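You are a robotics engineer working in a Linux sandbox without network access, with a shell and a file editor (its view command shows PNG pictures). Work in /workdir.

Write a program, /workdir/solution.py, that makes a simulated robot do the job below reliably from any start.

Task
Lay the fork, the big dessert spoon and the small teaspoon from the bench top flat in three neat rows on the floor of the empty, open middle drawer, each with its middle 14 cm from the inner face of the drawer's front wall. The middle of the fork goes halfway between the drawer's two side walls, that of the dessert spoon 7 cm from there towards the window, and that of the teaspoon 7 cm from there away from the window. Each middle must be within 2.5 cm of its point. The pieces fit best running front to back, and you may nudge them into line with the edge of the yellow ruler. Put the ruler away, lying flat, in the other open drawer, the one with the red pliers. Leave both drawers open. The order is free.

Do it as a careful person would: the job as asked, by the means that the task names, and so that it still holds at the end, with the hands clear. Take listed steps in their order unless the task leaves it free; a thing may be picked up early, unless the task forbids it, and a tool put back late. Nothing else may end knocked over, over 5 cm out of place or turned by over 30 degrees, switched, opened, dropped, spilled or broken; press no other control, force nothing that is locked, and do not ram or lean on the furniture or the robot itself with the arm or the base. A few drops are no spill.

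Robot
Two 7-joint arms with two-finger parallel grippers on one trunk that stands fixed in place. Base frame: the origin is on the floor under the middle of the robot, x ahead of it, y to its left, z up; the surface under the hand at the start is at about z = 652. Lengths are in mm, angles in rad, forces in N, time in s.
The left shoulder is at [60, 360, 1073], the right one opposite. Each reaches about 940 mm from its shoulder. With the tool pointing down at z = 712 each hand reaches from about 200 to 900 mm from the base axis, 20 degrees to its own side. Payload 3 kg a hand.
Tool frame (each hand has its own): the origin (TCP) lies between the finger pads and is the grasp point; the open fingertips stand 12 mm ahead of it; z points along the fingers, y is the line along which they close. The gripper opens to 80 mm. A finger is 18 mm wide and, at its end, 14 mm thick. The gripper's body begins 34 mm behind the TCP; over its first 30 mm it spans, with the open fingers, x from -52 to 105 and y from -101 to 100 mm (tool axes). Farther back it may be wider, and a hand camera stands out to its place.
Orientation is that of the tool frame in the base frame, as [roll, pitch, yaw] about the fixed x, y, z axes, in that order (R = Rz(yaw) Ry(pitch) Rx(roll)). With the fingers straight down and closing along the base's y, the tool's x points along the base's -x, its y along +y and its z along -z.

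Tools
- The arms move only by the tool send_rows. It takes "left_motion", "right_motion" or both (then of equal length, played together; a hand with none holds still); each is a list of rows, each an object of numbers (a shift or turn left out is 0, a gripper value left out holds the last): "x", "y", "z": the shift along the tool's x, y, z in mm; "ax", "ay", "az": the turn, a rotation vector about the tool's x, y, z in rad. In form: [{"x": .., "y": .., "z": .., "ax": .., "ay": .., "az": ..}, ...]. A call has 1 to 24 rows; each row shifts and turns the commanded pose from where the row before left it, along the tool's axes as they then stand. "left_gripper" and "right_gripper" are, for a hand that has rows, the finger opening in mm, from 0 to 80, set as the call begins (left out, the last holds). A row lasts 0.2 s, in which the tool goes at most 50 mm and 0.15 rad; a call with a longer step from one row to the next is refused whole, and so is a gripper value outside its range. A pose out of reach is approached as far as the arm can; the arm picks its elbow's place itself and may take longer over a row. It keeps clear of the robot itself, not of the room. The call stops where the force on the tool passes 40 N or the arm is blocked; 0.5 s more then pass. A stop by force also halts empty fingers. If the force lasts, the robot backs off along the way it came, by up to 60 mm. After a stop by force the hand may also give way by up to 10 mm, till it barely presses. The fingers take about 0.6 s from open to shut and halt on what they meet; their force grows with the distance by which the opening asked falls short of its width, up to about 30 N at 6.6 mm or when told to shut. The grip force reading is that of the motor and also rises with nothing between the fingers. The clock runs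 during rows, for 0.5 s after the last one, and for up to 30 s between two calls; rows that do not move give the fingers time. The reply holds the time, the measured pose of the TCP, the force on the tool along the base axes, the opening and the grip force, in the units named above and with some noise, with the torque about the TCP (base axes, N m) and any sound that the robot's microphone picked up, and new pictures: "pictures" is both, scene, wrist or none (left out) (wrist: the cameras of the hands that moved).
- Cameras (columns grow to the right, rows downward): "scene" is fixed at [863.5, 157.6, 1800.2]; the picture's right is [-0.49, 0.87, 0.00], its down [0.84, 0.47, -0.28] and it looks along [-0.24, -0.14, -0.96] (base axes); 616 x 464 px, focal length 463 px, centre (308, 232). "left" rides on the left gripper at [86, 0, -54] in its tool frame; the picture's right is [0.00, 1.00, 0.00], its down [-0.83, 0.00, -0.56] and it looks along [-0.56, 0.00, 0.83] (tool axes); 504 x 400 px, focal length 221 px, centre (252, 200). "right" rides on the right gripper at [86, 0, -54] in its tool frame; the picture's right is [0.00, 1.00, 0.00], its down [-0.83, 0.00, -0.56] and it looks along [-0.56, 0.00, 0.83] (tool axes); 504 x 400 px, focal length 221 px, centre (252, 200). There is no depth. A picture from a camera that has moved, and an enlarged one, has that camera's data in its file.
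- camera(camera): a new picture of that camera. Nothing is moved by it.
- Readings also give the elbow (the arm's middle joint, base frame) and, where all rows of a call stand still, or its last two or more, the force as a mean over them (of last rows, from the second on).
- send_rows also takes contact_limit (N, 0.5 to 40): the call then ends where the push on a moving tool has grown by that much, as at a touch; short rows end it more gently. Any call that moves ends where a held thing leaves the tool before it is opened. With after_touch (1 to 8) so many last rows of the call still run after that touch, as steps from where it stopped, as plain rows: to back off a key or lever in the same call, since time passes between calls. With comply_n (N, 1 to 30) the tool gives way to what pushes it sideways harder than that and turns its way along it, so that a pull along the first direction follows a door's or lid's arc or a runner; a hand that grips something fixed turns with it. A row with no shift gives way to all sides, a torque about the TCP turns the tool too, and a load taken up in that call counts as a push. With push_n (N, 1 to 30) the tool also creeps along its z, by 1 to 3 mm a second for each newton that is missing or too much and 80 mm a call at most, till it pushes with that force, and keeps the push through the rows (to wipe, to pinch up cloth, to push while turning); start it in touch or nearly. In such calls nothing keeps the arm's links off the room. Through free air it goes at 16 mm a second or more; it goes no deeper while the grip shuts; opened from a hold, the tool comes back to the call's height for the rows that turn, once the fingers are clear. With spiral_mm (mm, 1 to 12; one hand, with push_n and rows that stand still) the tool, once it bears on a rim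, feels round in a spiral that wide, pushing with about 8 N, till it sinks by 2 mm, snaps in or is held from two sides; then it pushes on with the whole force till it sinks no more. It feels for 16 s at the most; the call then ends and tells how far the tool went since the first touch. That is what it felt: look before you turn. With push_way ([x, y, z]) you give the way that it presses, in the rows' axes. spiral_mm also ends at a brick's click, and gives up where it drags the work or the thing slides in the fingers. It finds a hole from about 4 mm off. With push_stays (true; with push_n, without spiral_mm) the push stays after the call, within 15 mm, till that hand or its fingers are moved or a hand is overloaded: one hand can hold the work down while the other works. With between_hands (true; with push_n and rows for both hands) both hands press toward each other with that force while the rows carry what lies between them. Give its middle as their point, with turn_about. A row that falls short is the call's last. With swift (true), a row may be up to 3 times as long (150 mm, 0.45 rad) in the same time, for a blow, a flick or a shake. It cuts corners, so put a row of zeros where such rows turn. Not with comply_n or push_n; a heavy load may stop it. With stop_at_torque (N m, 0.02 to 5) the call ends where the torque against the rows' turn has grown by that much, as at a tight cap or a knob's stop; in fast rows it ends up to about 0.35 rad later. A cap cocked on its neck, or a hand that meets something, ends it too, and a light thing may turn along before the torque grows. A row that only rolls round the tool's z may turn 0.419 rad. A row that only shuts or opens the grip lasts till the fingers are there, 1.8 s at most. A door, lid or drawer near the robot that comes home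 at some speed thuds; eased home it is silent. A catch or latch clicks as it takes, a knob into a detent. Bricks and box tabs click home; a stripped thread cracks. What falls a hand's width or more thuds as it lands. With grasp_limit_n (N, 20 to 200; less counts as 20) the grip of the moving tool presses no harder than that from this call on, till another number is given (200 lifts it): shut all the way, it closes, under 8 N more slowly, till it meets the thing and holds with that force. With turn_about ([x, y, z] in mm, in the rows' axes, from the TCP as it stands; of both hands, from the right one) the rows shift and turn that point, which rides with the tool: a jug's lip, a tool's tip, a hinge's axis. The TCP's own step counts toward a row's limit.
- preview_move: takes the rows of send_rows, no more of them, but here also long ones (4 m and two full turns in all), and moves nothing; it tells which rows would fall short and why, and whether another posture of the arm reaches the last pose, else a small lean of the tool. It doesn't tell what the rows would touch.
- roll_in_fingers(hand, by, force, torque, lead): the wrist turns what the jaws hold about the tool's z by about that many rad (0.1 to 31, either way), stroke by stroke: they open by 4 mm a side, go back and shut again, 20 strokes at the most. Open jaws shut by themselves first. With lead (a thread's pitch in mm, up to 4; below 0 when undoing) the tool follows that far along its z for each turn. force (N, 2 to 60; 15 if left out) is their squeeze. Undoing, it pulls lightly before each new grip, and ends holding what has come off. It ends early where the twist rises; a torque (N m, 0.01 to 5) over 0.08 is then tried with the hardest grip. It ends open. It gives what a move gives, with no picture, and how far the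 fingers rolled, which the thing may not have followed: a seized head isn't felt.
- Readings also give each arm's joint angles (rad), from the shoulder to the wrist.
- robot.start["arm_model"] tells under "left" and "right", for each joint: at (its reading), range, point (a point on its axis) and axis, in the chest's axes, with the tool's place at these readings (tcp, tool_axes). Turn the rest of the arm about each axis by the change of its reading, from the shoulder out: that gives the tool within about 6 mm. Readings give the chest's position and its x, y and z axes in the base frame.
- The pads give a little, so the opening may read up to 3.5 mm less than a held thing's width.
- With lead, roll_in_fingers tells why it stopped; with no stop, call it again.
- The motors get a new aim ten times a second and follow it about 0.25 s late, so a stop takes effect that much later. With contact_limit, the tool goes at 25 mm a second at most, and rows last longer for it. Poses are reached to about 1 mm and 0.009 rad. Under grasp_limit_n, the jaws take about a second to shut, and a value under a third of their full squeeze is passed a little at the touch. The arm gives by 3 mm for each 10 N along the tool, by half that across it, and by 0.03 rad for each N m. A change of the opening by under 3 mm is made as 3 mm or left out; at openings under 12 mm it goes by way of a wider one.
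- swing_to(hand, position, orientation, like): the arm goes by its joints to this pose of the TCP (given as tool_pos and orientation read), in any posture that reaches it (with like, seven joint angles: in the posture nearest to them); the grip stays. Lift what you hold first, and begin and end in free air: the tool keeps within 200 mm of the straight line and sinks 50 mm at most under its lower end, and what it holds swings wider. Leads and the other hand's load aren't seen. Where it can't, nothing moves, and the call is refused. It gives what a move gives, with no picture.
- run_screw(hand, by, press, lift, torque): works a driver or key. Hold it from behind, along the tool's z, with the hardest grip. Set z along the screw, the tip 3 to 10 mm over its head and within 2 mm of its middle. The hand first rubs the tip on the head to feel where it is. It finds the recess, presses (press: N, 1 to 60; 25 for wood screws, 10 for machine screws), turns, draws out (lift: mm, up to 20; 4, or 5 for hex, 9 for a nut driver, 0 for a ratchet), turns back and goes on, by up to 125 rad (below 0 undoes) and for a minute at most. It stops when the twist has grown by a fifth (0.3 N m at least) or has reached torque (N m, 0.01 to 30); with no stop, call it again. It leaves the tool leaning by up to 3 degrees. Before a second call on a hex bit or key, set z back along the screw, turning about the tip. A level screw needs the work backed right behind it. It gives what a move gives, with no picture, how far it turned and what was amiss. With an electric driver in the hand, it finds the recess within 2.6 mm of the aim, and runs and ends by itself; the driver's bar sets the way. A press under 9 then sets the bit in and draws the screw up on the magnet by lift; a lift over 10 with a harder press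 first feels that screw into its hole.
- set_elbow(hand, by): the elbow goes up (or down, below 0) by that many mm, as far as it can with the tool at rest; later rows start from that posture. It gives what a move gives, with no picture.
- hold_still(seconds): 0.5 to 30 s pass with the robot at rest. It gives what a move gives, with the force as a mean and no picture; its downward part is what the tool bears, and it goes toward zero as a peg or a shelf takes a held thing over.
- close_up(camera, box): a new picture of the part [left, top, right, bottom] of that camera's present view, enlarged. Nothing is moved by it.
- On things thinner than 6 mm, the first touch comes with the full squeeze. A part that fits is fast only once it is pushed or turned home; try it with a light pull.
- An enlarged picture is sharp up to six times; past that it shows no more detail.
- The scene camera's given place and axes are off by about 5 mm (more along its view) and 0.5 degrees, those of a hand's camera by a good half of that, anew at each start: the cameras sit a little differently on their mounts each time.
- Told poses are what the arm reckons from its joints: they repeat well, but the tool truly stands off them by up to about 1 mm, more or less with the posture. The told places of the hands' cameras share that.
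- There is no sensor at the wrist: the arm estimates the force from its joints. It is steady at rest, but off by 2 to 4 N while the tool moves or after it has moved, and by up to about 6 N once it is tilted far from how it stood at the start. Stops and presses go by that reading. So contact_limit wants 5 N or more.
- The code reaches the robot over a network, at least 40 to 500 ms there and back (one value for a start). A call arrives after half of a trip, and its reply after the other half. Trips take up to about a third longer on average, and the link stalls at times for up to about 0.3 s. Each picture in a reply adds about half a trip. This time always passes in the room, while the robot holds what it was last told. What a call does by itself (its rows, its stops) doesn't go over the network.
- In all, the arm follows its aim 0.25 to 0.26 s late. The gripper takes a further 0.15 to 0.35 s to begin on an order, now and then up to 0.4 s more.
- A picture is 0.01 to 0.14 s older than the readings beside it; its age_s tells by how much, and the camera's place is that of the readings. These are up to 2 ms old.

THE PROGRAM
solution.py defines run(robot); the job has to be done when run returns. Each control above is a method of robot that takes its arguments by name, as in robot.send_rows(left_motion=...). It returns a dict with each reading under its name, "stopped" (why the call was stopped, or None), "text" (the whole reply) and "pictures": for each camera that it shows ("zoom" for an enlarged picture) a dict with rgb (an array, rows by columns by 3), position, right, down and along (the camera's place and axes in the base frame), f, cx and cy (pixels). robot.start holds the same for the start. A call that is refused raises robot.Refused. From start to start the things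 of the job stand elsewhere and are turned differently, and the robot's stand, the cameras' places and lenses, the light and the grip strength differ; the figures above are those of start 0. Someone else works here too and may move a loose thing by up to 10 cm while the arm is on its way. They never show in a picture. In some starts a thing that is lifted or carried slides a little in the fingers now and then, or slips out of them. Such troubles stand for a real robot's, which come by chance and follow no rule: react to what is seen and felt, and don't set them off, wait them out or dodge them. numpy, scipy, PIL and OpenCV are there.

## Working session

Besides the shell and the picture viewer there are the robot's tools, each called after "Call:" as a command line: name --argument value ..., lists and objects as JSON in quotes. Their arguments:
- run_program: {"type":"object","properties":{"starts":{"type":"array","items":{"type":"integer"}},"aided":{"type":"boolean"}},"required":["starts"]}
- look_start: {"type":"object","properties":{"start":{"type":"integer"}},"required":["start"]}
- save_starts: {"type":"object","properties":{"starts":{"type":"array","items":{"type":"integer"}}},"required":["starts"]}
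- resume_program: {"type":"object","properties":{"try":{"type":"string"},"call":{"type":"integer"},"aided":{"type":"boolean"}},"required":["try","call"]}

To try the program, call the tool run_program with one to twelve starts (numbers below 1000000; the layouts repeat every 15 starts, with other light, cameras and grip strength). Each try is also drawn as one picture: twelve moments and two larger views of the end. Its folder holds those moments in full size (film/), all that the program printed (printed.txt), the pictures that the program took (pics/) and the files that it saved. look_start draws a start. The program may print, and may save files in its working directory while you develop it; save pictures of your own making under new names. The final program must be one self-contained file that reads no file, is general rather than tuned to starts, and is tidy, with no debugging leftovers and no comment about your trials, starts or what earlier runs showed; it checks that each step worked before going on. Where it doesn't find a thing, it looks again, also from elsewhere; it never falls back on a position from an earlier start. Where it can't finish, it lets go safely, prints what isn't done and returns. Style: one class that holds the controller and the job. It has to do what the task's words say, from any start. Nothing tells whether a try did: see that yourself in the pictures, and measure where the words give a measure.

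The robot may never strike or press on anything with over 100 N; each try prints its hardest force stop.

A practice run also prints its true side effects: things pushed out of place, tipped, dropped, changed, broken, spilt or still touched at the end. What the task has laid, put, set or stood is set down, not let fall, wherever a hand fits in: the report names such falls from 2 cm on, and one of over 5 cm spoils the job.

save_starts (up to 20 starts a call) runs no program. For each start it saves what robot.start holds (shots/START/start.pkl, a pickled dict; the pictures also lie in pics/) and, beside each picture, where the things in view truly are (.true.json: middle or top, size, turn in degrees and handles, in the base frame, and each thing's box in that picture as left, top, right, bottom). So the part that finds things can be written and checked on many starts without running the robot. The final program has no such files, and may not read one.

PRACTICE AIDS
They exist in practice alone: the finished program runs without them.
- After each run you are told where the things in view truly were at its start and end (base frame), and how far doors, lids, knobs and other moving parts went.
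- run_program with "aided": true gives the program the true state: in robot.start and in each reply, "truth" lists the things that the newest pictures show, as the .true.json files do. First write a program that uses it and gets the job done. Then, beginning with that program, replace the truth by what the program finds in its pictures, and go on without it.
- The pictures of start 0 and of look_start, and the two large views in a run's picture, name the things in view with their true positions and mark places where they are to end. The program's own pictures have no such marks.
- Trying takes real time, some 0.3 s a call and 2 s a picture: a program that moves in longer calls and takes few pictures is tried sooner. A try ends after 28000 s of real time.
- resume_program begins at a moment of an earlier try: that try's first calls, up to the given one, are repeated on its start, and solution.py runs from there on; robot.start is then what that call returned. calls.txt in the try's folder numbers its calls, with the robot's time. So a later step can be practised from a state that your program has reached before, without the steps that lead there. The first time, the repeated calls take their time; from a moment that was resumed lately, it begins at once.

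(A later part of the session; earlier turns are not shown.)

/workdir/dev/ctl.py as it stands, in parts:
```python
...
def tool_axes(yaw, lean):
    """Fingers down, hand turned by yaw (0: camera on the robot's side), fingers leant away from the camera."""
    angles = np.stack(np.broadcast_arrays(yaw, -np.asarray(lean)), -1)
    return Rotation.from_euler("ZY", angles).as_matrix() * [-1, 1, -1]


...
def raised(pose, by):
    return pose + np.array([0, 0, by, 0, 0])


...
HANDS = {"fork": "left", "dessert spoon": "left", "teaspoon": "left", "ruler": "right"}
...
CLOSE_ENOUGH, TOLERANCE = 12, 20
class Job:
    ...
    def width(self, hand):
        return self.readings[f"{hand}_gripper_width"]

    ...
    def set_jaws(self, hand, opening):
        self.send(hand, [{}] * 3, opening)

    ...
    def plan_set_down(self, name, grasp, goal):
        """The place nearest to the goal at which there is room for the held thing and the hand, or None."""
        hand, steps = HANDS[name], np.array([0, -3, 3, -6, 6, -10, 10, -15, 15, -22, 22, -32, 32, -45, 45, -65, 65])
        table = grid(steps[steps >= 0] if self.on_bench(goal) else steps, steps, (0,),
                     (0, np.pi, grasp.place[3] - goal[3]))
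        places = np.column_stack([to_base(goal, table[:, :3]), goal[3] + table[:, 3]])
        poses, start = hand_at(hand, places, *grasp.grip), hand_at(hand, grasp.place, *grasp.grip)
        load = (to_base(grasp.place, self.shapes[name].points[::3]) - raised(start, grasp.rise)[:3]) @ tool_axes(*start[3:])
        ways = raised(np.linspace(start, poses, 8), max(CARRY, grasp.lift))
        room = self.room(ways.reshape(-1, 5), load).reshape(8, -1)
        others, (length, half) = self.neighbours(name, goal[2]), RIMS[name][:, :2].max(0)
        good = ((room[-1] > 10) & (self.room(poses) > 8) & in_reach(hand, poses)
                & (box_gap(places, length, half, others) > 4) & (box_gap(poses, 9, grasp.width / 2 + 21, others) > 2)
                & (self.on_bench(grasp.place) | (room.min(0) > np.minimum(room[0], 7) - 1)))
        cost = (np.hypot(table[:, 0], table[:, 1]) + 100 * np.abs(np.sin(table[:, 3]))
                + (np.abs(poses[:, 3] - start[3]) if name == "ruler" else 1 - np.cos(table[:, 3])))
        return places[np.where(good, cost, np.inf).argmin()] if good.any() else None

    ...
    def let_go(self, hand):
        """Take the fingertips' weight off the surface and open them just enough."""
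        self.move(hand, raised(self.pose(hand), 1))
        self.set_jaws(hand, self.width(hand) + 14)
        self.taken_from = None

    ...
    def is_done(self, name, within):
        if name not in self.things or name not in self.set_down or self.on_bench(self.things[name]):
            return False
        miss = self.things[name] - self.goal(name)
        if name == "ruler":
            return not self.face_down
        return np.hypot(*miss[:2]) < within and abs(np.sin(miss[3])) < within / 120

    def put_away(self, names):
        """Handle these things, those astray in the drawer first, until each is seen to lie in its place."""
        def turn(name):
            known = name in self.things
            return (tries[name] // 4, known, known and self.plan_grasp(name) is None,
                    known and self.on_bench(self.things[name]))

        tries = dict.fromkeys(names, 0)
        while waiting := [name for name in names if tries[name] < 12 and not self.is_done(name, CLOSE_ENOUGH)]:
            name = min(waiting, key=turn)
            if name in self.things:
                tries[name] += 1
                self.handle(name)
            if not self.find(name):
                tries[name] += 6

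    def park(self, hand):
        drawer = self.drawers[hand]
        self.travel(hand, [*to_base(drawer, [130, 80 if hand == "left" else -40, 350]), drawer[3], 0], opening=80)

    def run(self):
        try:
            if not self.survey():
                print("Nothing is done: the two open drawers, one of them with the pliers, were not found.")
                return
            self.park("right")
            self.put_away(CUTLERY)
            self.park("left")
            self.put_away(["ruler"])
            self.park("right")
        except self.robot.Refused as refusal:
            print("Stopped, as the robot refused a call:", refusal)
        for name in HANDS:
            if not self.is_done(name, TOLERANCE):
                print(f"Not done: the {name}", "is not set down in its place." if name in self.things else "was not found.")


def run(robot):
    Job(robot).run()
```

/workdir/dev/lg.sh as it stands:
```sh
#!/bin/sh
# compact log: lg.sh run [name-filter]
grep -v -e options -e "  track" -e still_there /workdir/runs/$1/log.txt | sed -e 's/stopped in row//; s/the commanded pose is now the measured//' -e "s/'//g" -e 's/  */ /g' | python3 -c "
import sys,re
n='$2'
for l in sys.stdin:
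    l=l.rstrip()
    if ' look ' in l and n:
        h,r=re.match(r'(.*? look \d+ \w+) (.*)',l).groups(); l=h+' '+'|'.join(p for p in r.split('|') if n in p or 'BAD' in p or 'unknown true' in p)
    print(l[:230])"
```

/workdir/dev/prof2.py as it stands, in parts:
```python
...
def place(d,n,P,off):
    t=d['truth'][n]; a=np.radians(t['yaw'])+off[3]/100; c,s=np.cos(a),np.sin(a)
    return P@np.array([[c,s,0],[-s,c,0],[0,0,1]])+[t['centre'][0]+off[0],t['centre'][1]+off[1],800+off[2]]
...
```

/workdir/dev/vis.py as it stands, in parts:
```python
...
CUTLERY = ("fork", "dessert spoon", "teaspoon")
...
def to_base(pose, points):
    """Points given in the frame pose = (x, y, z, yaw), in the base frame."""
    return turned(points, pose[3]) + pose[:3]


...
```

```bash
cd /workdir/dev && python - <<'EOF'
c=open('ctl.py').read()
c=c.replace('''        load = (to_base(grasp.place, self.shapes[name].points[::3]) - raised(start, grasp.rise)[:3]) @ tool_axes(*start[3:])
''','''        outline = to_base(grasp.place, self.shapes[name].points[::3])
        load = (outline - raised(start, grasp.rise)[:3]) @ tool_axes(*start[3:])
''')
c=c.replace("self.set_jaws(hand, self.width(hand) + 14)","self.set_jaws(hand, min(80, self.width(hand) + 14))")
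old=c[c.index('            self.park("right")\n            self.put_away(CUTLERY)'):c.index('def run(robot)')]
new='''            self.park("right")
            for names in (CUTLERY, ["ruler"], CUTLERY):        # the last round checks that the rows still hold
                self.put_away(names)
                self.park(HANDS[names[0]])
        except self.robot.Refused as refusal:
            print("Stopped, as the robot refused a call:", refusal)
        for name in HANDS:
            if name not in self.things:
                print(f"Not done: the {name} was not found.")
            elif not self.is_done(name, TOLERANCE):
                print(f"Not done: the {name} is not properly set down in its place.")


'''
c=c.replace(old,new)
c=c.replace('''        tries = dict.fromkeys(names, 0)
        while waiting''','''        tries = dict.fromkeys(names, 0)
        self.things = {name: pose for name, pose in self.things.items() if name not in names}
        while waiting''')
open('ctl.py','w').write(c)
EOF
awk 'length>120{print FILENAME": "FNR": "length}' vis.py ctl.py; sed -n '/def is_done/,$p' ctl.py; cd .. && cat dev/vis.py dev/ctl.py dev/aid2.py > solution.py && python -c "import solution"
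```

```text
    def is_done(self, name, within):
        if name not in self.things or name not in self.set_down or self.on_bench(self.things[name]):
            return False
        miss = self.things[name] - self.goal(name)
        if name == "ruler":
            return not self.face_down
        return np.hypot(*miss[:2]) < within and abs(np.sin(miss[3])) < within / 120

    def put_away(self, names):
        """Handle these things, those astray in the drawer first, until each is seen to lie in its place."""
        def turn(name):
            known = name in self.things
            return (tries[name] // 4, known, known and self.plan_grasp(name) is None,
                    known and self.on_bench(self.things[name]))

        tries = dict.fromkeys(names, 0)
        self.things = {name: pose for name, pose in self.things.items() if name not in names}
        while waiting := [name for name in names if tries[name] < 12 and not self.is_done(name, CLOSE_ENOUGH)]:
            name = min(waiting, key=turn)
            if name in self.things:
                tries[name] += 1
                self.handle(name)
            if not self.find(name):
                tries[name] += 6

    def park(self, hand):
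        drawer = self.drawers[hand]
        self.travel(hand, [*to_base(drawer, [130, 80 if hand == "left" else -40, 350]), drawer[3], 0], opening=80)

    def run(self):
        try:
            if not self.survey():
                print("Nothing is done: the two open drawers, one of them with the pliers, were not found.")
                return
            self.park("right")
            for names in (CUTLERY, ["ruler"], CUTLERY):        # the last round checks that the rows still hold
                self.put_away(names)
                self.park(HANDS[names[0]])
        except self.robot.Refused as refusal:
            print("Stopped, as the robot refused a call:", refusal)
        for name in HANDS:
            if name not in self.things:
                print(f"Not done: the {name} was not found.")
            elif not self.is_done(name, TOLERANCE):
                print(f"Not done: the {name} is not properly set down in its place.")


def run(robot):
    Job(robot).run()
```

Call:
run_program --starts '[36,37,38,39,40,41,42,43,44,45,46,47]' --aided true

```text
start 36: the program ran to its end; ended at 199 s after 101 calls; force stops 0; side effects: none; picture: runs/023_start36/film.png
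truly, at the start (base frame, mm): fork middle [761.0, 176.0, 811.0], turned -10.0 degrees; silverware drawer inside top [540.0, 200.0, 652.0], turned -90.0 degrees; dessert spoon middle [802.0, 282.0, 809.0], turned 15.0 degrees; teaspoon middle [753.0, 95.0, 807.0], turned -20.0 degrees; ruler middle [708.0, -231.0, 801.0], turned -90.0 degrees; tool drawer inside top [540.0, -265.0, 652.0], turned -90.0 degrees; tool drawer middle [525.0, -265.0, 674.0], slid to 330.0 (shut 0.0, open 330.0); silverware drawer middle [525.0, 200.0, 674.0], slid to 330.0 (shut 0.0, open 330.0); pliers middle [437.0, -171.0, 660.0], turned -86.0 degrees; punch pin middle [900.0, -460.0, 873.0], slid to 0.0 (shut 0.0, open 16.0)
truly, at the end (base frame, mm): fork middle [525.0, 198.0, 663.0], turned 0.0 degrees; silverware drawer inside top [540.0, 200.0, 652.0], turned -90.0 degrees; dessert spoon middle [519.0, 267.0, 661.0], turned -1.0 degrees; teaspoon middle [521.0, 127.0, 659.0], turned 0.0 degrees; ruler middle [518.0, -270.0, 653.0], turned -90.0 degrees; tool drawer inside top [540.0, -265.0, 652.0], turned -90.0 degrees; tool drawer middle [525.0, -265.0, 674.0], slid to 330.0 (shut 0.0, open 330.0); silverware drawer middle [525.0, 200.0, 674.0], slid to 330.0 (shut 0.0, open 330.0); pliers middle [437.0, -171.0, 660.0], turned -86.0 degrees; punch pin middle [900.0, -460.0, 873.0], slid to 0.0 (shut 0.0, open 16.0); punch lever middle [925.0, -460.0, 1048.0], turned to -0.0 degrees (shut 0.0, open 80.0)
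truly, parts that move: tool drawer slides from 0 (shut) to 330 (open) mm: 330 at the start, 330 to 330 on the way, 330 at the end; silverware drawer slides from 0 (shut) to 330 (open) mm: 330 at the start, 330 to 330 on the way, 330 at the end; punch pin slides from 0 (shut) to 16 (open) mm: 0 at the start, 0 to 0 on the way, 0 at the end; silver blank length turns from 0 (shut) to 75 (open) degrees: 0 at the start, 0 to 0 on the way, 0 at the end; silver blank length turns from 0 (shut) to 75 (open) degrees: 0 at the start, 0 to 0 on the way, 0 at the end; silver blank length turns from 0 (shut) to 75 (open) degrees: 0 at the start, 0 to 0 on the way, 0 at the end; silver blank length turns from 0 (shut) to 75 (open) degrees: 0 at the start, 0 to 0 on the way, 0 at the end; silver blank length turns from 0 (shut) to 75 (open) degrees: 0 at the start, 0 to 0 on the way, 0 at the end

start 37: the program ran to its end; ended at 158 s after 101 calls; force stops 0; side effects: none; picture: runs/023_start37/film.png
truly, at the start (base frame, mm): fork middle [766.0, 174.0, 811.0], turned -10.0 degrees; silverware drawer inside top [540.0, 200.0, 652.0], turned -90.0 degrees; dessert spoon middle [780.0, 300.0, 809.0], turned 15.0 degrees; teaspoon middle [734.0, 68.0, 807.0], turned -20.0 degrees; ruler middle [764.0, -230.0, 801.0], turned -53.0 degrees; tool drawer inside top [540.0, -265.0, 652.0], turned -90.0 degrees; tool drawer middle [525.0, -265.0, 674.0], slid to 330.0 (shut 0.0, open 330.0); silverware drawer middle [525.0, 200.0, 674.0], slid to 330.0 (shut 0.0, open 330.0); punch lever middle [925.0, -460.0, 1048.0], turned to -0.0 degrees (shut 0.0, open 80.0); pliers middle [437.0, -172.0, 660.0], turned -86.0 degrees
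truly, at the end (base frame, mm): fork middle [523.0, 197.0, 663.0], turned 0.0 degrees; silverware drawer inside top [540.0, 200.0, 652.0], turned -90.0 degrees; dessert spoon middle [520.0, 268.0, 661.0], turned 1.0 degrees; teaspoon middle [523.0, 128.0, 659.0], turned 2.0 degrees; ruler middle [520.0, -264.0, 653.0], turned 90.0 degrees; tool drawer inside top [540.0, -265.0, 652.0], turned -90.0 degrees; tool drawer middle [525.0, -265.0, 674.0], slid to 330.0 (shut 0.0, open 330.0); silverware drawer middle [525.0, 200.0, 674.0], slid to 330.0 (shut 0.0, open 330.0); pliers middle [437.0, -172.0, 660.0], turned -86.0 degrees; punch pin middle [900.0, -460.0, 873.0], slid to 0.0 (shut 0.0, open 16.0); punch lever middle [925.0, -460.0, 1048.0], turned to -0.0 degrees (shut 0.0, open 80.0)
truly, parts that move: tool drawer slides from 0 (shut) to 330 (open) mm: 330 at the start, 330 to 330 on the way, 330 at the end; silverware drawer slides from 0 (shut) to 330 (open) mm: 330 at the start, 330 to 330 on the way, 330 at the end; punch lever turns from 0 (shut) to 80 (open) degrees: -0 at the start, -0 to -0 on the way, -0 at the end; silver blank length turns from 0 (shut) to 75 (open) degrees: 0 at the start, 0 to 0 on the way, 0 at the end; stock drawer slides from 0 (shut) to 330 (open) mm: 0 at the start, 0 to 0 on the way, 0 at the end; punch pin slides from 0 (shut) to 16 (open) mm: 0 at the start, 0 to 0 on the way, 0 at the end

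start 38: the program ran to its end; ended at 178 s after 111 calls; force stops 0; side effects: none; picture: runs/023_start38/film.png
truly, at the start (base frame, mm): fork middle [716.0, 184.0, 811.0], turned -10.0 degrees; silverware drawer inside top [490.0, 200.0, 652.0], turned -90.0 degrees; dessert spoon middle [713.0, 315.0, 809.0], turned 15.0 degrees; teaspoon middle [697.0, 93.0, 807.0], turned -20.0 degrees; ruler middle [704.0, -140.0, 801.0], turned -113.0 degrees; tool drawer inside top [490.0, -265.0, 652.0], turned -90.0 degrees; punch lever middle [875.0, -460.0, 1048.0], turned to -0.0 degrees (shut 0.0, open 80.0); punch pin middle [850.0, -460.0, 873.0], slid to 0.0 (shut 0.0, open 16.0); steel dish middle [989.0, -151.0, 814.0], turned -90.0 degrees; blue masking tape roll middle [994.0, -142.0, 816.0], turned -90.0 degrees; tool drawer middle [475.0, -265.0, 674.0], slid to 330.0 (shut 0.0, open 330.0); silverware drawer middle [475.0, 200.0, 674.0], slid to 330.0 (shut 0.0, open 330.0)
truly, at the end (base frame, mm): fork middle [479.0, 195.0, 663.0], turned -1.0 degrees; silverware drawer inside top [490.0, 200.0, 652.0], turned -90.0 degrees; dessert spoon middle [478.0, 262.0, 661.0], turned -4.0 degrees; teaspoon middle [475.0, 126.0, 659.0], turned -1.0 degrees; ruler middle [474.0, -264.0, 653.0], turned -91.0 degrees; tool drawer inside top [490.0, -265.0, 652.0], turned -90.0 degrees; tool drawer middle [475.0, -265.0, 674.0], slid to 330.0 (shut 0.0, open 330.0); silverware drawer middle [475.0, 200.0, 674.0], slid to 330.0 (shut 0.0, open 330.0); pliers middle [387.0, -172.0, 660.0], turned -86.0 degrees; punch pin middle [850.0, -460.0, 873.0], slid to 0.0 (shut 0.0, open 16.0); punch lever middle [875.0, -460.0, 1048.0],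 turned to -0.0 degrees (shut 0.0, open 80.0)
truly, parts that move: punch lever turns from 0 (shut) to 80 (open) degrees: -0 at the start, -0 to -0 on the way, -0 at the end; punch pin slides from 0 (shut) to 16 (open) mm: 0 at the start, 0 to 0 on the way, 0 at the end; tool drawer slides from 0 (shut) to 330 (open) mm: 330 at the start, 330 to 330 on the way, 330 at the end; silverware drawer slides from 0 (shut) to 330 (open) mm: 330 at the start, 330 to 330 on the way, 330 at the end; silver blank length turns from 0 (shut) to 75 (open) degrees: 0 at the start, 0 to 0 on the way, 0 at the end; silver blank length turns from 0 (shut) to 75 (open) degrees: 0 at the start, 0 to 0 on the way, 0 at the end; silver blank length turns from 0 (shut) to 75 (open) degrees: 0 at the start, 0 to 0 on the way, 0 at the end

start 39: the program ran to its end; ended at 233 s after 111 calls; force stops 0; side effects: none; picture: runs/023_start39/film.png
truly, at the start (base frame, mm): fork middle [738.0, 140.0, 811.0], turned -10.0 degrees; silverware drawer inside top [490.0, 150.0, 652.0], turned -90.0 degrees; dessert spoon middle [759.0, 263.0, 809.0], turned 15.0 degrees; teaspoon middle [699.0, 26.0, 807.0], turned -20.0 degrees; ruler middle [705.0, -179.0, 801.0], turned -60.0 degrees; tool drawer inside top [490.0, -315.0, 652.0], turned -90.0 degrees; punch lever middle [875.0, -510.0, 1048.0], turned to -0.0 degrees (shut 0.0, open 80.0); small letter stamp middle [915.0, 253.0, 803.0], turned -96.0 degrees; small letter stamp middle [920.0, 221.0, 803.0], turned -82.0 degrees; silverware drawer middle [475.0, 150.0, 674.0], slid to 330.0 (shut 0.0, open 330.0); blue masking tape roll middle [994.0, -192.0, 816.0], turned -90.0 degrees; steel dish middle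 [989.0, -201.0, 814.0], turned -90.0 degrees; finished cuff bracelet middle [902.0, 450.0, 803.0], turned -10.0 degrees; punch pin middle [850.0, -510.0, 873.0], slid to 0.0 (shut 0.0, open 16.0); heart stamp middle [945.0, 193.0, 803.0], turned -87.0 degrees
truly, at the end (base frame, mm): fork middle [474.0, 148.0, 663.0], turned 0.0 degrees; silverware drawer inside top [490.0, 150.0, 652.0], turned -90.0 degrees; dessert spoon middle [475.0, 218.0, 661.0], turned -1.0 degrees; teaspoon middle [475.0, 78.0, 659.0], turned 0.0 degrees; ruler middle [471.0, -315.0, 653.0], turned 90.0 degrees; tool drawer inside top [490.0, -315.0, 652.0], turned -90.0 degrees; tool drawer middle [475.0, -315.0, 674.0], slid to 330.0 (shut 0.0, open 330.0); silverware drawer middle [475.0, 150.0, 674.0], slid to 330.0 (shut 0.0, open 330.0); pliers middle [387.0, -222.0, 660.0], turned -86.0 degrees; punch pin middle [850.0, -510.0, 873.0], slid to 0.0 (shut 0.0, open 16.0); punch lever middle [875.0, -510.0, 1048.0], turned to -0.0 degrees (shut 0.0, open 80.0)
truly, parts that move: punch lever turns from 0 (shut) to 80 (open) degrees: -0 at the start, -0 to -0 on the way, -0 at the end; silverware drawer slides from 0 (shut) to 330 (open) mm: 330 at the start, 330 to 330 on the way, 330 at the end; punch pin slides from 0 (shut) to 16 (open) mm: 0 at the start, 0 to 0 on the way, 0 at the end; tool drawer slides from 0 (shut) to 330 (open) mm: 330 at the start, 330 to 330 on the way, 330 at the end; silver blank length turns from 0 (shut) to 75 (open) degrees: 0 at the start, 0 to 0 on the way, 0 at the end; silver blank length turns from 0 (shut) to 75 (open) degrees: 0 at the start, 0 to 0 on the way, 0 at the end; silver blank length turns from 0 (shut) to 75 (open) degrees: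 0 at the start, 0 to 0 on the way, 0 at the end; silver blank length turns from 0 (shut) to 75 (open) degrees: 0 at the start, 0 to 0 on the way, 0 at the end

start 40: the program ran to its end; ended at 179 s after 100 calls; force stops 0; side effects: none; picture: runs/023_start40/film.png
truly, at the start (base frame, mm): fork middle [780.0, 130.0, 811.0], turned -10.0 degrees; silverware drawer inside top [540.0, 150.0, 652.0], turned -90.0 degrees; dessert spoon middle [798.0, 246.0, 809.0], turned 15.0 degrees; teaspoon middle [753.0, 7.0, 807.0], turned -20.0 degrees; ruler middle [755.0, -148.0, 801.0], turned 151.0 degrees; tool drawer inside top [540.0, -315.0, 652.0], turned -90.0 degrees; tool drawer middle [525.0, -315.0, 674.0], slid to 330.0 (shut 0.0, open 330.0); silverware drawer middle [525.0, 150.0, 674.0], slid to 330.0 (shut 0.0, open 330.0); pliers middle [437.0, -222.0, 660.0], turned -86.0 degrees; punch lever middle [925.0, -510.0, 1048.0], turned to -0.0 degrees (shut 0.0, open 80.0)
truly, at the end (base frame, mm): fork middle [521.0, 148.0, 663.0], turned 0.0 degrees; silverware drawer inside top [540.0, 150.0, 652.0], turned -90.0 degrees; dessert spoon middle [521.0, 218.0, 661.0], turned 1.0 degrees; teaspoon middle [523.0, 78.0, 659.0], turned 3.0 degrees; ruler middle [518.0, -316.0, 653.0], turned 89.0 degrees; tool drawer inside top [540.0, -315.0, 652.0], turned -90.0 degrees; tool drawer middle [525.0, -315.0, 674.0], slid to 330.0 (shut 0.0, open 330.0); silverware drawer middle [525.0, 150.0, 674.0], slid to 330.0 (shut 0.0, open 330.0); pliers middle [437.0, -222.0, 660.0], turned -86.0 degrees; punch pin middle [900.0, -510.0, 873.0], slid to 0.0 (shut 0.0, open 16.0); punch lever middle [925.0, -510.0, 1048.0], turned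 to -0.0 degrees (shut 0.0, open 80.0)
truly, parts that move: tool drawer slides from 0 (shut) to 330 (open) mm: 330 at the start, 330 to 330 on the way, 330 at the end; silverware drawer slides from 0 (shut) to 330 (open) mm: 330 at the start, 330 to 330 on the way, 330 at the end; punch lever turns from 0 (shut) to 80 (open) degrees: -0 at the start, -0 to -0 on the way, -0 at the end; silver blank length turns from 0 (shut) to 75 (open) degrees: 0 at the start, 0 to 0 on the way, 0 at the end; stock drawer slides from 0 (shut) to 330 (open) mm: 0 at the start, 0 to 0 on the way, 0 at the end; punch pin slides from 0 (shut) to 16 (open) mm: 0 at the start, 0 to 0 on the way, 0 at the end

start 41: the program ran to its end; ended at 171 s after 95 calls; force stops 0; side effects: none; picture: runs/023_start41/film.png
truly, at the start (base frame, mm): fork middle [781.0, 214.0, 811.0], turned -10.0 degrees; silverware drawer inside top [540.0, 200.0, 652.0], turned -90.0 degrees; dessert spoon middle [799.0, 300.0, 809.0], turned 15.0 degrees; teaspoon middle [796.0, 95.0, 807.0], turned -20.0 degrees; ruler middle [774.0, -236.0, 801.0], turned 103.0 degrees; tool drawer inside top [540.0, -265.0, 652.0], turned -90.0 degrees; silverware drawer middle [525.0, 200.0, 674.0], slid to 330.0 (shut 0.0, open 330.0); punch lever middle [925.0, -460.0, 1048.0], turned to -0.0 degrees (shut 0.0, open 80.0); punch pin middle [900.0, -460.0, 873.0], slid to 0.0 (shut 0.0, open 16.0); tool drawer middle [525.0, -265.0, 674.0], slid to 330.0 (shut 0.0, open 330.0); steel dish middle [1039.0, -151.0, 814.0], turned -90.0 degrees; blue masking tape roll middle [1044.0, -142.0, 816.0], turned -90.0 degrees
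truly, at the end (base frame, mm): fork middle [525.0, 198.0, 663.0], turned 0.0 degrees; silverware drawer inside top [540.0, 200.0, 652.0], turned -90.0 degrees; dessert spoon middle [521.0, 268.0, 661.0], turned 1.0 degrees; teaspoon middle [519.0, 128.0, 659.0], turned 0.0 degrees; ruler middle [521.0, -262.0, 653.0], turned -90.0 degrees; tool drawer inside top [540.0, -265.0, 652.0], turned -90.0 degrees; tool drawer middle [525.0, -265.0, 674.0], slid to 330.0 (shut 0.0, open 330.0); silverware drawer middle [525.0, 200.0, 674.0], slid to 330.0 (shut 0.0, open 330.0); pliers middle [437.0, -172.0, 660.0], turned -86.0 degrees; punch pin middle [900.0, -460.0, 873.0], slid to 0.0 (shut 0.0, open 16.0); punch lever middle [925.0, -460.0, 1048.0], turned to -0.0 degrees (shut 0.0, open 80.0)
truly, parts that move: silverware drawer slides from 0 (shut) to 330 (open) mm: 330 at the start, 330 to 330 on the way, 330 at the end; punch lever turns from 0 (shut) to 80 (open) degrees: -0 at the start, -0 to -0 on the way, -0 at the end; punch pin slides from 0 (shut) to 16 (open) mm: 0 at the start, 0 to 0 on the way, 0 at the end; tool drawer slides from 0 (shut) to 330 (open) mm: 330 at the start, 330 to 330 on the way, 330 at the end

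start 42: the program ran to its end; ended at 161 s after 100 calls; force stops 0; side effects: none; picture: runs/023_start42/film.png
truly, at the start (base frame, mm): fork middle [779.0, 212.0, 811.0], turned -10.0 degrees; silverware drawer inside top [540.0, 250.0, 652.0], turned -90.0 degrees; dessert spoon middle [802.0, 338.0, 809.0], turned 15.0 degrees; teaspoon middle [796.0, 125.0, 807.0], turned -20.0 degrees; ruler middle [761.0, -106.0, 801.0], turned 65.0 degrees; tool drawer inside top [540.0, -215.0, 652.0], turned -90.0 degrees; pliers middle [437.0, -121.0, 660.0], turned -86.0 degrees; silverware drawer middle [525.0, 250.0, 674.0], slid to 330.0 (shut 0.0, open 330.0); tool drawer middle [525.0, -215.0, 674.0], slid to 330.0 (shut 0.0, open 330.0)
truly, at the end (base frame, mm): fork middle [524.0, 253.0, 663.0], turned 0.0 degrees; silverware drawer inside top [540.0, 250.0, 652.0], turned -90.0 degrees; dessert spoon middle [523.0, 325.0, 661.0], turned -1.0 degrees; teaspoon middle [522.0, 184.0, 659.0], turned -1.0 degrees; ruler middle [521.0, -217.0, 653.0], turned -91.0 degrees; tool drawer inside top [540.0, -215.0, 652.0], turned -90.0 degrees; tool drawer middle [525.0, -215.0, 674.0], slid to 330.0 (shut 0.0, open 330.0); silverware drawer middle [525.0, 250.0, 674.0], slid to 330.0 (shut 0.0, open 330.0); pliers middle [437.0, -121.0, 660.0], turned -86.0 degrees; punch pin middle [900.0, -410.0, 873.0], slid to 0.0 (shut 0.0, open 16.0); punch lever middle [925.0, -410.0, 1048.0], turned to -0.0 degrees (shut 0.0, open 80.0)
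truly, parts that move: silverware drawer slides from 0 (shut) to 330 (open) mm: 330 at the start, 330 to 330 on the way, 330 at the end; tool drawer slides from 0 (shut) to 330 (open) mm: 330 at the start, 330 to 330 on the way, 330 at the end; punch lever turns from 0 (shut) to 80 (open) degrees: -0 at the start, -0 to -0 on the way, -0 at the end; silver blank length turns from 0 (shut) to 75 (open) degrees: 0 at the start, 0 to 0 on the way, 0 at the end; silver blank length turns from 0 (shut) to 75 (open) degrees: 0 at the start, 0 to 0 on the way, 0 at the end; silver blank length turns from 0 (shut) to 75 (open) degrees: 0 at the start, 0 to 0 on the way, 0 at the end; silver blank length turns from 0 (shut) to 75 (open) degrees: 0 at the start, 0 to 0 on the way, 0 at the end; punch pin slides from 0 (shut) to 16 (open) mm: 0 at the start, 0 to 0 on the way, 0 at the end

start 43: the program ran to its end; ended at 179 s after 100 calls; force stops 0; side effects: none; picture: runs/023_start43/film.png
truly, at the start (base frame, mm): fork middle [787.0, 251.0, 811.0], turned -10.0 degrees; silverware drawer inside top [540.0, 250.0, 652.0], turned -90.0 degrees; dessert spoon middle [787.0, 368.0, 809.0], turned 15.0 degrees; teaspoon middle [786.0, 158.0, 807.0], turned -20.0 degrees; ruler middle [812.0, -158.0, 801.0], turned 137.0 degrees; tool drawer inside top [540.0, -215.0, 652.0], turned -90.0 degrees; pliers middle [437.0, -121.0, 660.0], turned -86.0 degrees; tool drawer middle [525.0, -215.0, 674.0], slid to 330.0 (shut 0.0, open 330.0); silverware drawer middle [525.0, 250.0, 674.0], slid to 330.0 (shut 0.0, open 330.0)
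truly, at the end (base frame, mm): fork middle [528.0, 247.0, 663.0], turned 0.0 degrees; silverware drawer inside top [540.0, 250.0, 652.0], turned -90.0 degrees; dessert spoon middle [527.0, 318.0, 661.0], turned 0.0 degrees; teaspoon middle [523.0, 178.0, 659.0], turned 0.0 degrees; ruler middle [519.0, -216.0, 653.0], turned -90.0 degrees; tool drawer inside top [540.0, -215.0, 652.0], turned -90.0 degrees; tool drawer middle [525.0, -215.0, 674.0], slid to 330.0 (shut 0.0, open 330.0); silverware drawer middle [525.0, 250.0, 674.0], slid to 330.0 (shut 0.0, open 330.0); pliers middle [437.0, -121.0, 660.0], turned -86.0 degrees; punch pin middle [900.0, -410.0, 873.0], slid to 0.0 (shut 0.0, open 16.0); punch lever middle [925.0, -410.0, 1048.0], turned to -0.0 degrees (shut 0.0, open 80.0)
truly, parts that move: tool drawer slides from 0 (shut) to 330 (open) mm: 330 at the start, 330 to 330 on the way, 330 at the end; silverware drawer slides from 0 (shut) to 330 (open) mm: 330 at the start, 330 to 330 on the way, 330 at the end; punch lever turns from 0 (shut) to 80 (open) degrees: -0 at the start, -0 to -0 on the way, -0 at the end; silver blank length turns from 0 (shut) to 75 (open) degrees: 0 at the start, 0 to 0 on the way, 0 at the end; silver blank length turns from 0 (shut) to 75 (open) degrees: 0 at the start, 0 to 0 on the way, 0 at the end; silver blank length turns from 0 (shut) to 75 (open) degrees: 0 at the start, 0 to 0 on the way, 0 at the end; silver blank length turns from 0 (shut) to 75 (open) degrees: 0 at the start, 0 to 0 on the way, 0 at the end; silver blank length turns from 0 (shut) to 75 (open) degrees: 0 at the start, 0 to 0 on the way, 0 at the end

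start 44: the program ran to its end; ended at 278 s after 186 calls; force stops 0; side effects: ruler tipped; ruler doesn't lie flat; picture: runs/023_start44/film.png
truly, at the start (base frame, mm): fork middle [718.0, 143.0, 811.0], turned -10.0 degrees; silverware drawer inside top [490.0, 150.0, 652.0], turned -90.0 degrees; dessert spoon middle [757.0, 245.0, 809.0], turned 15.0 degrees; teaspoon middle [706.0, 10.0, 807.0], turned -20.0 degrees; ruler middle [659.0, -239.0, 801.0], turned 95.0 degrees; tool drawer inside top [490.0, -315.0, 652.0], turned -90.0 degrees; tool drawer middle [475.0, -315.0, 674.0], slid to 330.0 (shut 0.0, open 330.0); small letter stamp middle [915.0, 253.0, 803.0], turned -96.0 degrees; pliers middle [387.0, -222.0, 660.0], turned -86.0 degrees; small letter stamp middle [920.0, 221.0, 803.0], turned -82.0 degrees; heart stamp middle [945.0, 193.0, 803.0], turned -87.0 degrees; finished cuff bracelet middle [902.0, 450.0, 803.0], turned -10.0 degrees; silverware drawer middle [475.0, 150.0, 674.0], slid to 330.0 (shut 0.0, open 330.0)
truly, at the end (base frame, mm): fork middle [477.0, 147.0, 663.0], turned 0.0 degrees; silverware drawer inside top [490.0, 150.0, 652.0], turned -90.0 degrees; dessert spoon middle [474.0, 218.0, 661.0], turned 0.0 degrees; teaspoon middle [475.0, 78.0, 659.0], turned 0.0 degrees; ruler middle [529.0, -312.0, 748.0], turned 180.0 degrees; tool drawer inside top [490.0, -315.0, 652.0], turned -90.0 degrees; tool drawer middle [475.0, -315.0, 674.0], slid to 330.0 (shut 0.0, open 330.0); silverware drawer middle [475.0, 150.0, 674.0], slid to 330.0 (shut 0.0, open 330.0); pliers middle [386.0, -221.0, 660.0], turned -87.0 degrees; punch pin middle [850.0, -510.0, 873.0], slid to 0.0 (shut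 0.0, open 16.0); punch lever middle [875.0, -510.0, 1048.0], turned to -0.0 degrees (shut 0.0, open 80.0)
truly, parts that move: tool drawer slides from 0 (shut) to 330 (open) mm: 330 at the start, 330 to 330 on the way, 330 at the end; silverware drawer slides from 0 (shut) to 330 (open) mm: 330 at the start, 330 to 330 on the way, 330 at the end; silver blank length turns from 0 (shut) to 75 (open) degrees: 0 at the start, 0 to 0 on the way, 0 at the end; silver blank length turns from 0 (shut) to 75 (open) degrees: 0 at the start, 0 to 0 on the way, 0 at the end; silver blank length turns from 0 (shut) to 75 (open) degrees: 0 at the start, 0 to 0 on the way, 0 at the end; silver blank length turns from 0 (shut) to 75 (open) degrees: 0 at the start, 0 to 0 on the way, 0 at the end; silver blank length turns from 0 (shut) to 75 (open) degrees: 0 at the start, 0 to 0 on the way, 0 at the end; punch pin slides from 0 (shut) to 16 (open) mm: 0 at the start, 0 to 0 on the way, 0 at the end
Not done: the ruler is not properly set down in its place.

start 45: the program ran to its end; ended at 246 s after 126 calls; force stops 0; side effects: none; picture: runs/023_start45/film.png
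truly, at the start (base frame, mm): fork middle [774.0, 236.0, 811.0], turned -10.0 degrees; silverware drawer inside top [540.0, 250.0, 652.0], turned -90.0 degrees; dessert spoon middle [800.0, 347.0, 809.0], turned 15.0 degrees; teaspoon middle [792.0, 143.0, 807.0], turned -20.0 degrees; ruler middle [806.0, -168.0, 801.0], turned -104.0 degrees; tool drawer inside top [540.0, -215.0, 652.0], turned -90.0 degrees; silverware drawer middle [525.0, 250.0, 674.0], slid to 330.0 (shut 0.0, open 330.0); tool drawer middle [525.0, -215.0, 674.0], slid to 330.0 (shut 0.0, open 330.0); pliers middle [437.0, -121.0, 660.0], turned -86.0 degrees
truly, at the end (base frame, mm): fork middle [524.0, 250.0, 663.0], turned 0.0 degrees; silverware drawer inside top [540.0, 250.0, 652.0], turned -90.0 degrees; dessert spoon middle [523.0, 319.0, 661.0], turned 0.0 degrees; teaspoon middle [522.0, 179.0, 659.0], turned -1.0 degrees; ruler middle [519.0, -214.0, 653.0], turned -90.0 degrees; tool drawer inside top [540.0, -215.0, 652.0], turned -90.0 degrees; tool drawer middle [525.0, -215.0, 674.0], slid to 330.0 (shut 0.0, open 330.0); silverware drawer middle [525.0, 250.0, 674.0], slid to 330.0 (shut 0.0, open 330.0); pliers middle [437.0, -121.0, 660.0], turned -86.0 degrees; punch pin middle [900.0, -410.0, 873.0], slid to 0.0 (shut 0.0, open 16.0); punch lever middle [925.0, -410.0, 1048.0], turned to -0.0 degrees (shut 0.0, open 80.0)
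truly, parts that move: silverware drawer slides from 0 (shut) to 330 (open) mm: 330 at the start, 330 to 330 on the way, 330 at the end; tool drawer slides from 0 (shut) to 330 (open) mm: 330 at the start, 330 to 330 on the way, 330 at the end; punch lever turns from 0 (shut) to 80 (open) degrees: -0 at the start, -0 to -0 on the way, -0 at the end; silver blank length turns from 0 (shut) to 75 (open) degrees: 0 at the start, 0 to 0 on the way, 0 at the end; stock drawer slides from 0 (shut) to 330 (open) mm: 0 at the start, 0 to 0 on the way, 0 at the end; silver blank length turns from 0 (shut) to 75 (open) degrees: 0 at the start, 0 to 0 on the way, 0 at the end; silver blank length turns from 0 (shut) to 75 (open) degrees: 0 at the start, 0 to 0 on the way, 0 at the end; punch pin slides from 0 (shut) to 16 (open) mm: 0 at the start, 0 to 0 on the way, 0 at the end

start 46: the program ran to its end; ended at 178 s after 111 calls; force stops 0; side effects: none; picture: runs/023_start46/film.png
truly, at the start (base frame, mm): fork middle [783.0, 161.0, 811.0], turned -10.0 degrees; silverware drawer inside top [540.0, 200.0, 652.0], turned -90.0 degrees; dessert spoon middle [800.0, 280.0, 809.0], turned 15.0 degrees; teaspoon middle [790.0, 60.0, 807.0], turned -20.0 degrees; ruler middle [798.0, -165.0, 801.0], turned -130.0 degrees; tool drawer inside top [540.0, -265.0, 652.0], turned -90.0 degrees; silverware drawer middle [525.0, 200.0, 674.0], slid to 330.0 (shut 0.0, open 330.0); tool drawer middle [525.0, -265.0, 674.0], slid to 330.0 (shut 0.0, open 330.0); pliers middle [437.0, -172.0, 660.0], turned -86.0 degrees; small letter stamp middle [965.0, 303.0, 803.0], turned -96.0 degrees; finished cuff bracelet middle [952.0, 500.0, 803.0], turned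 -10.0 degrees
truly, at the end (base frame, mm): fork middle [527.0, 195.0, 663.0], turned 0.0 degrees; silverware drawer inside top [540.0, 200.0, 652.0], turned -90.0 degrees; dessert spoon middle [524.0, 266.0, 661.0], turned 0.0 degrees; teaspoon middle [522.0, 127.0, 659.0], turned -1.0 degrees; ruler middle [522.0, -269.0, 653.0], turned -90.0 degrees; tool drawer inside top [540.0, -265.0, 652.0], turned -90.0 degrees; tool drawer middle [525.0, -265.0, 674.0], slid to 330.0 (shut 0.0, open 330.0); silverware drawer middle [525.0, 200.0, 674.0], slid to 330.0 (shut 0.0, open 330.0); pliers middle [437.0, -172.0, 660.0], turned -86.0 degrees; punch pin middle [900.0, -460.0, 873.0], slid to 0.0 (shut 0.0, open 16.0); punch lever middle [925.0, -460.0, 1048.0], turned to -0.0 degrees (shut 0.0, open 80.0)
truly, parts that move: silverware drawer slides from 0 (shut) to 330 (open) mm: 330 at the start, 330 to 330 on the way, 330 at the end; tool drawer slides from 0 (shut) to 330 (open) mm: 330 at the start, 330 to 330 on the way, 330 at the end; punch pin slides from 0 (shut) to 16 (open) mm: 0 at the start, 0 to 0 on the way, 0 at the end; punch lever turns from 0 (shut) to 80 (open) degrees: -0 at the start, -0 to -0 on the way, -0 at the end; silver blank length turns from 0 (shut) to 75 (open) degrees: 0 at the start, 0 to 0 on the way, 0 at the end; silver blank length turns from 0 (shut) to 75 (open) degrees: 0 at the start, 0 to 0 on the way, 0 at the end; silver blank length turns from 0 (shut) to 75 (open) degrees: 0 at the start, 0 to 0 on the way, 0 at the end

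start 47: the program ran to its end; ended at 284 s after 147 calls; force stops 0; side effects: none; picture: runs/023_start47/film.png
truly, at the start (base frame, mm): fork middle [780.0, 180.0, 811.0], turned -10.0 degrees; silverware drawer inside top [540.0, 200.0, 652.0], turned -90.0 degrees; dessert spoon middle [799.0, 270.0, 809.0], turned 15.0 degrees; teaspoon middle [780.0, 70.0, 807.0], turned -20.0 degrees; ruler middle [756.0, -223.0, 801.0], turned 74.0 degrees; tool drawer inside top [540.0, -265.0, 652.0], turned -90.0 degrees; silverware drawer middle [525.0, 200.0, 674.0], slid to 330.0 (shut 0.0, open 330.0)
truly, at the end (base frame, mm): fork middle [527.0, 198.0, 663.0], turned 0.0 degrees; silverware drawer inside top [540.0, 200.0, 652.0], turned -90.0 degrees; dessert spoon middle [525.0, 268.0, 661.0], turned 0.0 degrees; teaspoon middle [526.0, 128.0, 659.0], turned -1.0 degrees; ruler middle [521.0, -261.0, 653.0], turned 90.0 degrees; tool drawer inside top [540.0, -265.0, 652.0], turned -90.0 degrees; tool drawer middle [525.0, -265.0, 674.0], slid to 330.0 (shut 0.0, open 330.0); silverware drawer middle [525.0, 200.0, 674.0], slid to 330.0 (shut 0.0, open 330.0); pliers middle [437.0, -172.0, 660.0], turned -86.0 degrees; punch pin middle [900.0, -460.0, 873.0], slid to 0.0 (shut 0.0, open 16.0); punch lever middle [925.0, -460.0, 1048.0], turned to -0.0 degrees (shut 0.0, open 80.0)
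truly, parts that move: silverware drawer slides from 0 (shut) to 330 (open) mm: 330 at the start, 330 to 330 on the way, 330 at the end; tool drawer slides from 0 (shut) to 330 (open) mm: 330 at the start, 330 to 330 on the way, 330 at the end; punch pin slides from 0 (shut) to 16 (open) mm: 0 at the start, 0 to 0 on the way, 0 at the end; silver blank length turns from 0 (shut) to 75 (open) degrees: 0 at the start, 0 to 0 on the way, 0 at the end; silver blank length turns from 0 (shut) to 75 (open) degrees: 0 at the start, 0 to 0 on the way, 0 at the end; silver blank length turns from 0 (shut) to 75 (open) degrees: 0 at the start, 0 to 0 on the way, 0 at the end; silver blank length turns from 0 (shut) to 75 (open) degrees: 0 at the start, 0 to 0 on the way, 0 at the end; punch lever turns from 0 (shut) to 80 (open) degrees: -0 at the start, -0 to -0 on the way, -0 at the end
```

```bash
cd /workdir && dev/lg.sh 023_start44 ruler | sed -n '/===== ruler/,$p' | cut -c1-200 | head -70
```

```text
99 ===== ruler
104 low 14 ruler: [ 658.98 -240.37 800.3 1.67] err -1 0 1d t0
104 approach None
108 look 15 bench ruler: [ 658.42 -239.11 800.3 -1.47] err -0 1 1d t0 
108 ===== ruler
113 low 16 ruler: [ 658.67 -239.09 800.3 -1.48] err -0 0 0d t0
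114 approach {place: [658.67, -239.09, 800.3, -1.48], grip: [0.0, 0.0, 0.0], pose: [658.67, -239.09, 812.6, -1.48, 0.0], opening: 58.0, width: 34.0, rise: 0.0, firm: False, lift: 1.5}
119 touch_down -0.2
121 pick True 32.8
121 plan_set_down [634.61, -313.23, 800.1, -0.0]
123 STOP 9 (right hand): the held thing left the tool; [635.1, -276.6, 815.6, -0.73, -0.01]
123 MISS [635.1, -276.6, 815.6, -0.73, -0.01] [634.61, -313.23, 813.9, -0.0, 0.0]
123 carry False 0.0
123 lay False
123 PUT_BACK 0.0
126 look 17 bench ruler: [ 634.74 -269.18 800.1 -0.9 ] err 1 -0 1d t0 
126 ===== ruler
130 low 18 ruler: [ 634.94 -269.03 800.1 -0.91] err 1 -1 0d t0
131 approach {place: [634.94, -269.03, 800.1, -0.91], grip: [0.0, 0.0, 0.0], pose: [634.94, -269.03, 812.4, -0.91, 0.0], opening: 58.0, width: 34.0, rise: 0.0, firm: False, lift: 1.5}
135 touch_down -0.2
138 pick True 32.8
138 plan_set_down [634.61, -313.23, 799.9, -0.0]
140 carry True 32.8
143 lay True
146 look 19 bench ruler: [ 632.46 -312.31 799.9 -3.15] err 3 -1 -0d t0 
146 ===== ruler
149 low 20 ruler: [ 632.46 -312.06 799.9 -3.14] err 3 -1 0d t0
150 approach {place: [632.46, -312.06, 799.9, -3.14], grip: [52.0, 3.14, 0.0], pose: [580.46, -312.19, 812.2, 0.0, 0.0], opening: 58.0, width: 34.0, rise: -10, firm: True, lift: 32.0}
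154 touch_down 0.0
157 STOP 4 (right hand): the held thing left the tool; [580.3, -312.0, 844.3, 0.0, 0.01]
157 MISS [580.3, -312.0, 844.3, 0.0, 0.01] [580.7, -312.0, 844.2, 0.0, 0.0]
157 pick False 0.0
157 PUT_BACK 0.0
160 look 21 bench ruler: [ 631.45 -312.15 799.9 -3.14] err 3 0 0d t0 
160 ===== ruler
163 low 22 ruler: [ 631.45 -311.9 799.9 -3.13] err 3 -0 0d t0
165 approach {place: [631.45, -311.9, 799.9, -3.13], grip: [52.0, 3.14, 0.0], pose: [579.45, -312.29, 812.2, 0.01, 0.0], opening: 58.0, width: 34.0, rise: -10, firm: True, lift: 32.0}
169 touch_down 0.1
172 STOP 4 (right hand): the held thing left the tool; [579.3, -312.3, 843.6, 0.01, 0.0]
172 MISS [579.3, -312.3, 843.6, 0.01, 0.0] [579.6, -311.9, 844.3, 0.01, 0.01]
172 pick False 21.8
172 PUT_BACK 21.8
177 touch_down -1.0
183 look 23 bench ruler: unknown true [532.0, -312.0, 749.0] 
186 look 24 drawer ruler: [ 538.52 -309.08 651.9 0. ] 0.6 err -7 -3 0d t38 BAD 
186 ===== ruler
189 low 25 ruler: [ 538.53 -311.58 651.9 0.01] 0.6 err -7 -0 1d t38 BAD
191 approach {place: [538.53, -311.58, 651.9, 0.01], grip: [-8.0, 0.0, 0.0], pose: [530.53, -311.66, 664.2, 0.01, 0.0], opening: 58.0, width: 34.0, rise: 75.61, firm: False, lift: 107.61}
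196 touch_down 4.29
196 pick False 58.0
198 look 26 drawer ruler: [ 537.39 -312.1 651.9 -0.02] 0.6 err -5 0 -1d t38 BAD 
198 ===== ruler
202 low 27 ruler: [ 537.39 -311.85 651.9 0.01] 0.6 err -5 -0 0d t38 BAD
203 approach {place: [537.39, -311.85, 651.9, 0.01], grip: [-4.0, 0.0, 0.0], pose: [533.39, -311.88, 664.2, 0.01, 0.0], opening: 58.0, width: 34.0, rise: 78.35, firm: False, lift: 110.35}
208 touch_down 4.85
208 pick False 58.0
210 look 28 drawer ruler: [ 537.01 -310.35 651.9 0.02] 0.6 err -5 -2 1d t38 BAD 
210 ===== ruler
214 low 29 ruler: [ 537.04 -311.85 651.9 0.01] 0.6 err -5 -0 0d t38 BAD
216 approach {place: [537.04, -311.85, 651.9, 0.01], grip: [-4.0, 0.0, 0.0], pose: [533.04, -311.88, 664.2, 0.01, 0.0], opening: 58.0, width: 34.0, rise: 78.35, firm: False, lift: 110.35}
221 touch_down 4.05
221 pick False 58.0
223 look 30 drawer ruler: [ 536.6 -310.28 651.9 0.02] 0.6 err -6 -2 1d t38 BAD 
223 ===== ruler
227 low 31 ruler: [ 536.65 -312.03 651.9 0.01] 0.6 err -6 0 0d t38 BAD
228 approach {place: [536.65, -312.03, 651.9, 0.01], grip: [-4.0, 0.0, 0.0], pose: [532.65, -312.06, 664.2, 0.01, 0.0], opening: 58.0, width: 34.0, rise: 78.35, firm: False, lift: 110.35}
233 touch_down 3.65
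233 pick False 58.0
236 look 32 drawer ruler: [ 536.75 -309.85 651.9 0.01] 0.6 err -6 -2 1d t38 BAD 
236 ===== ruler
```

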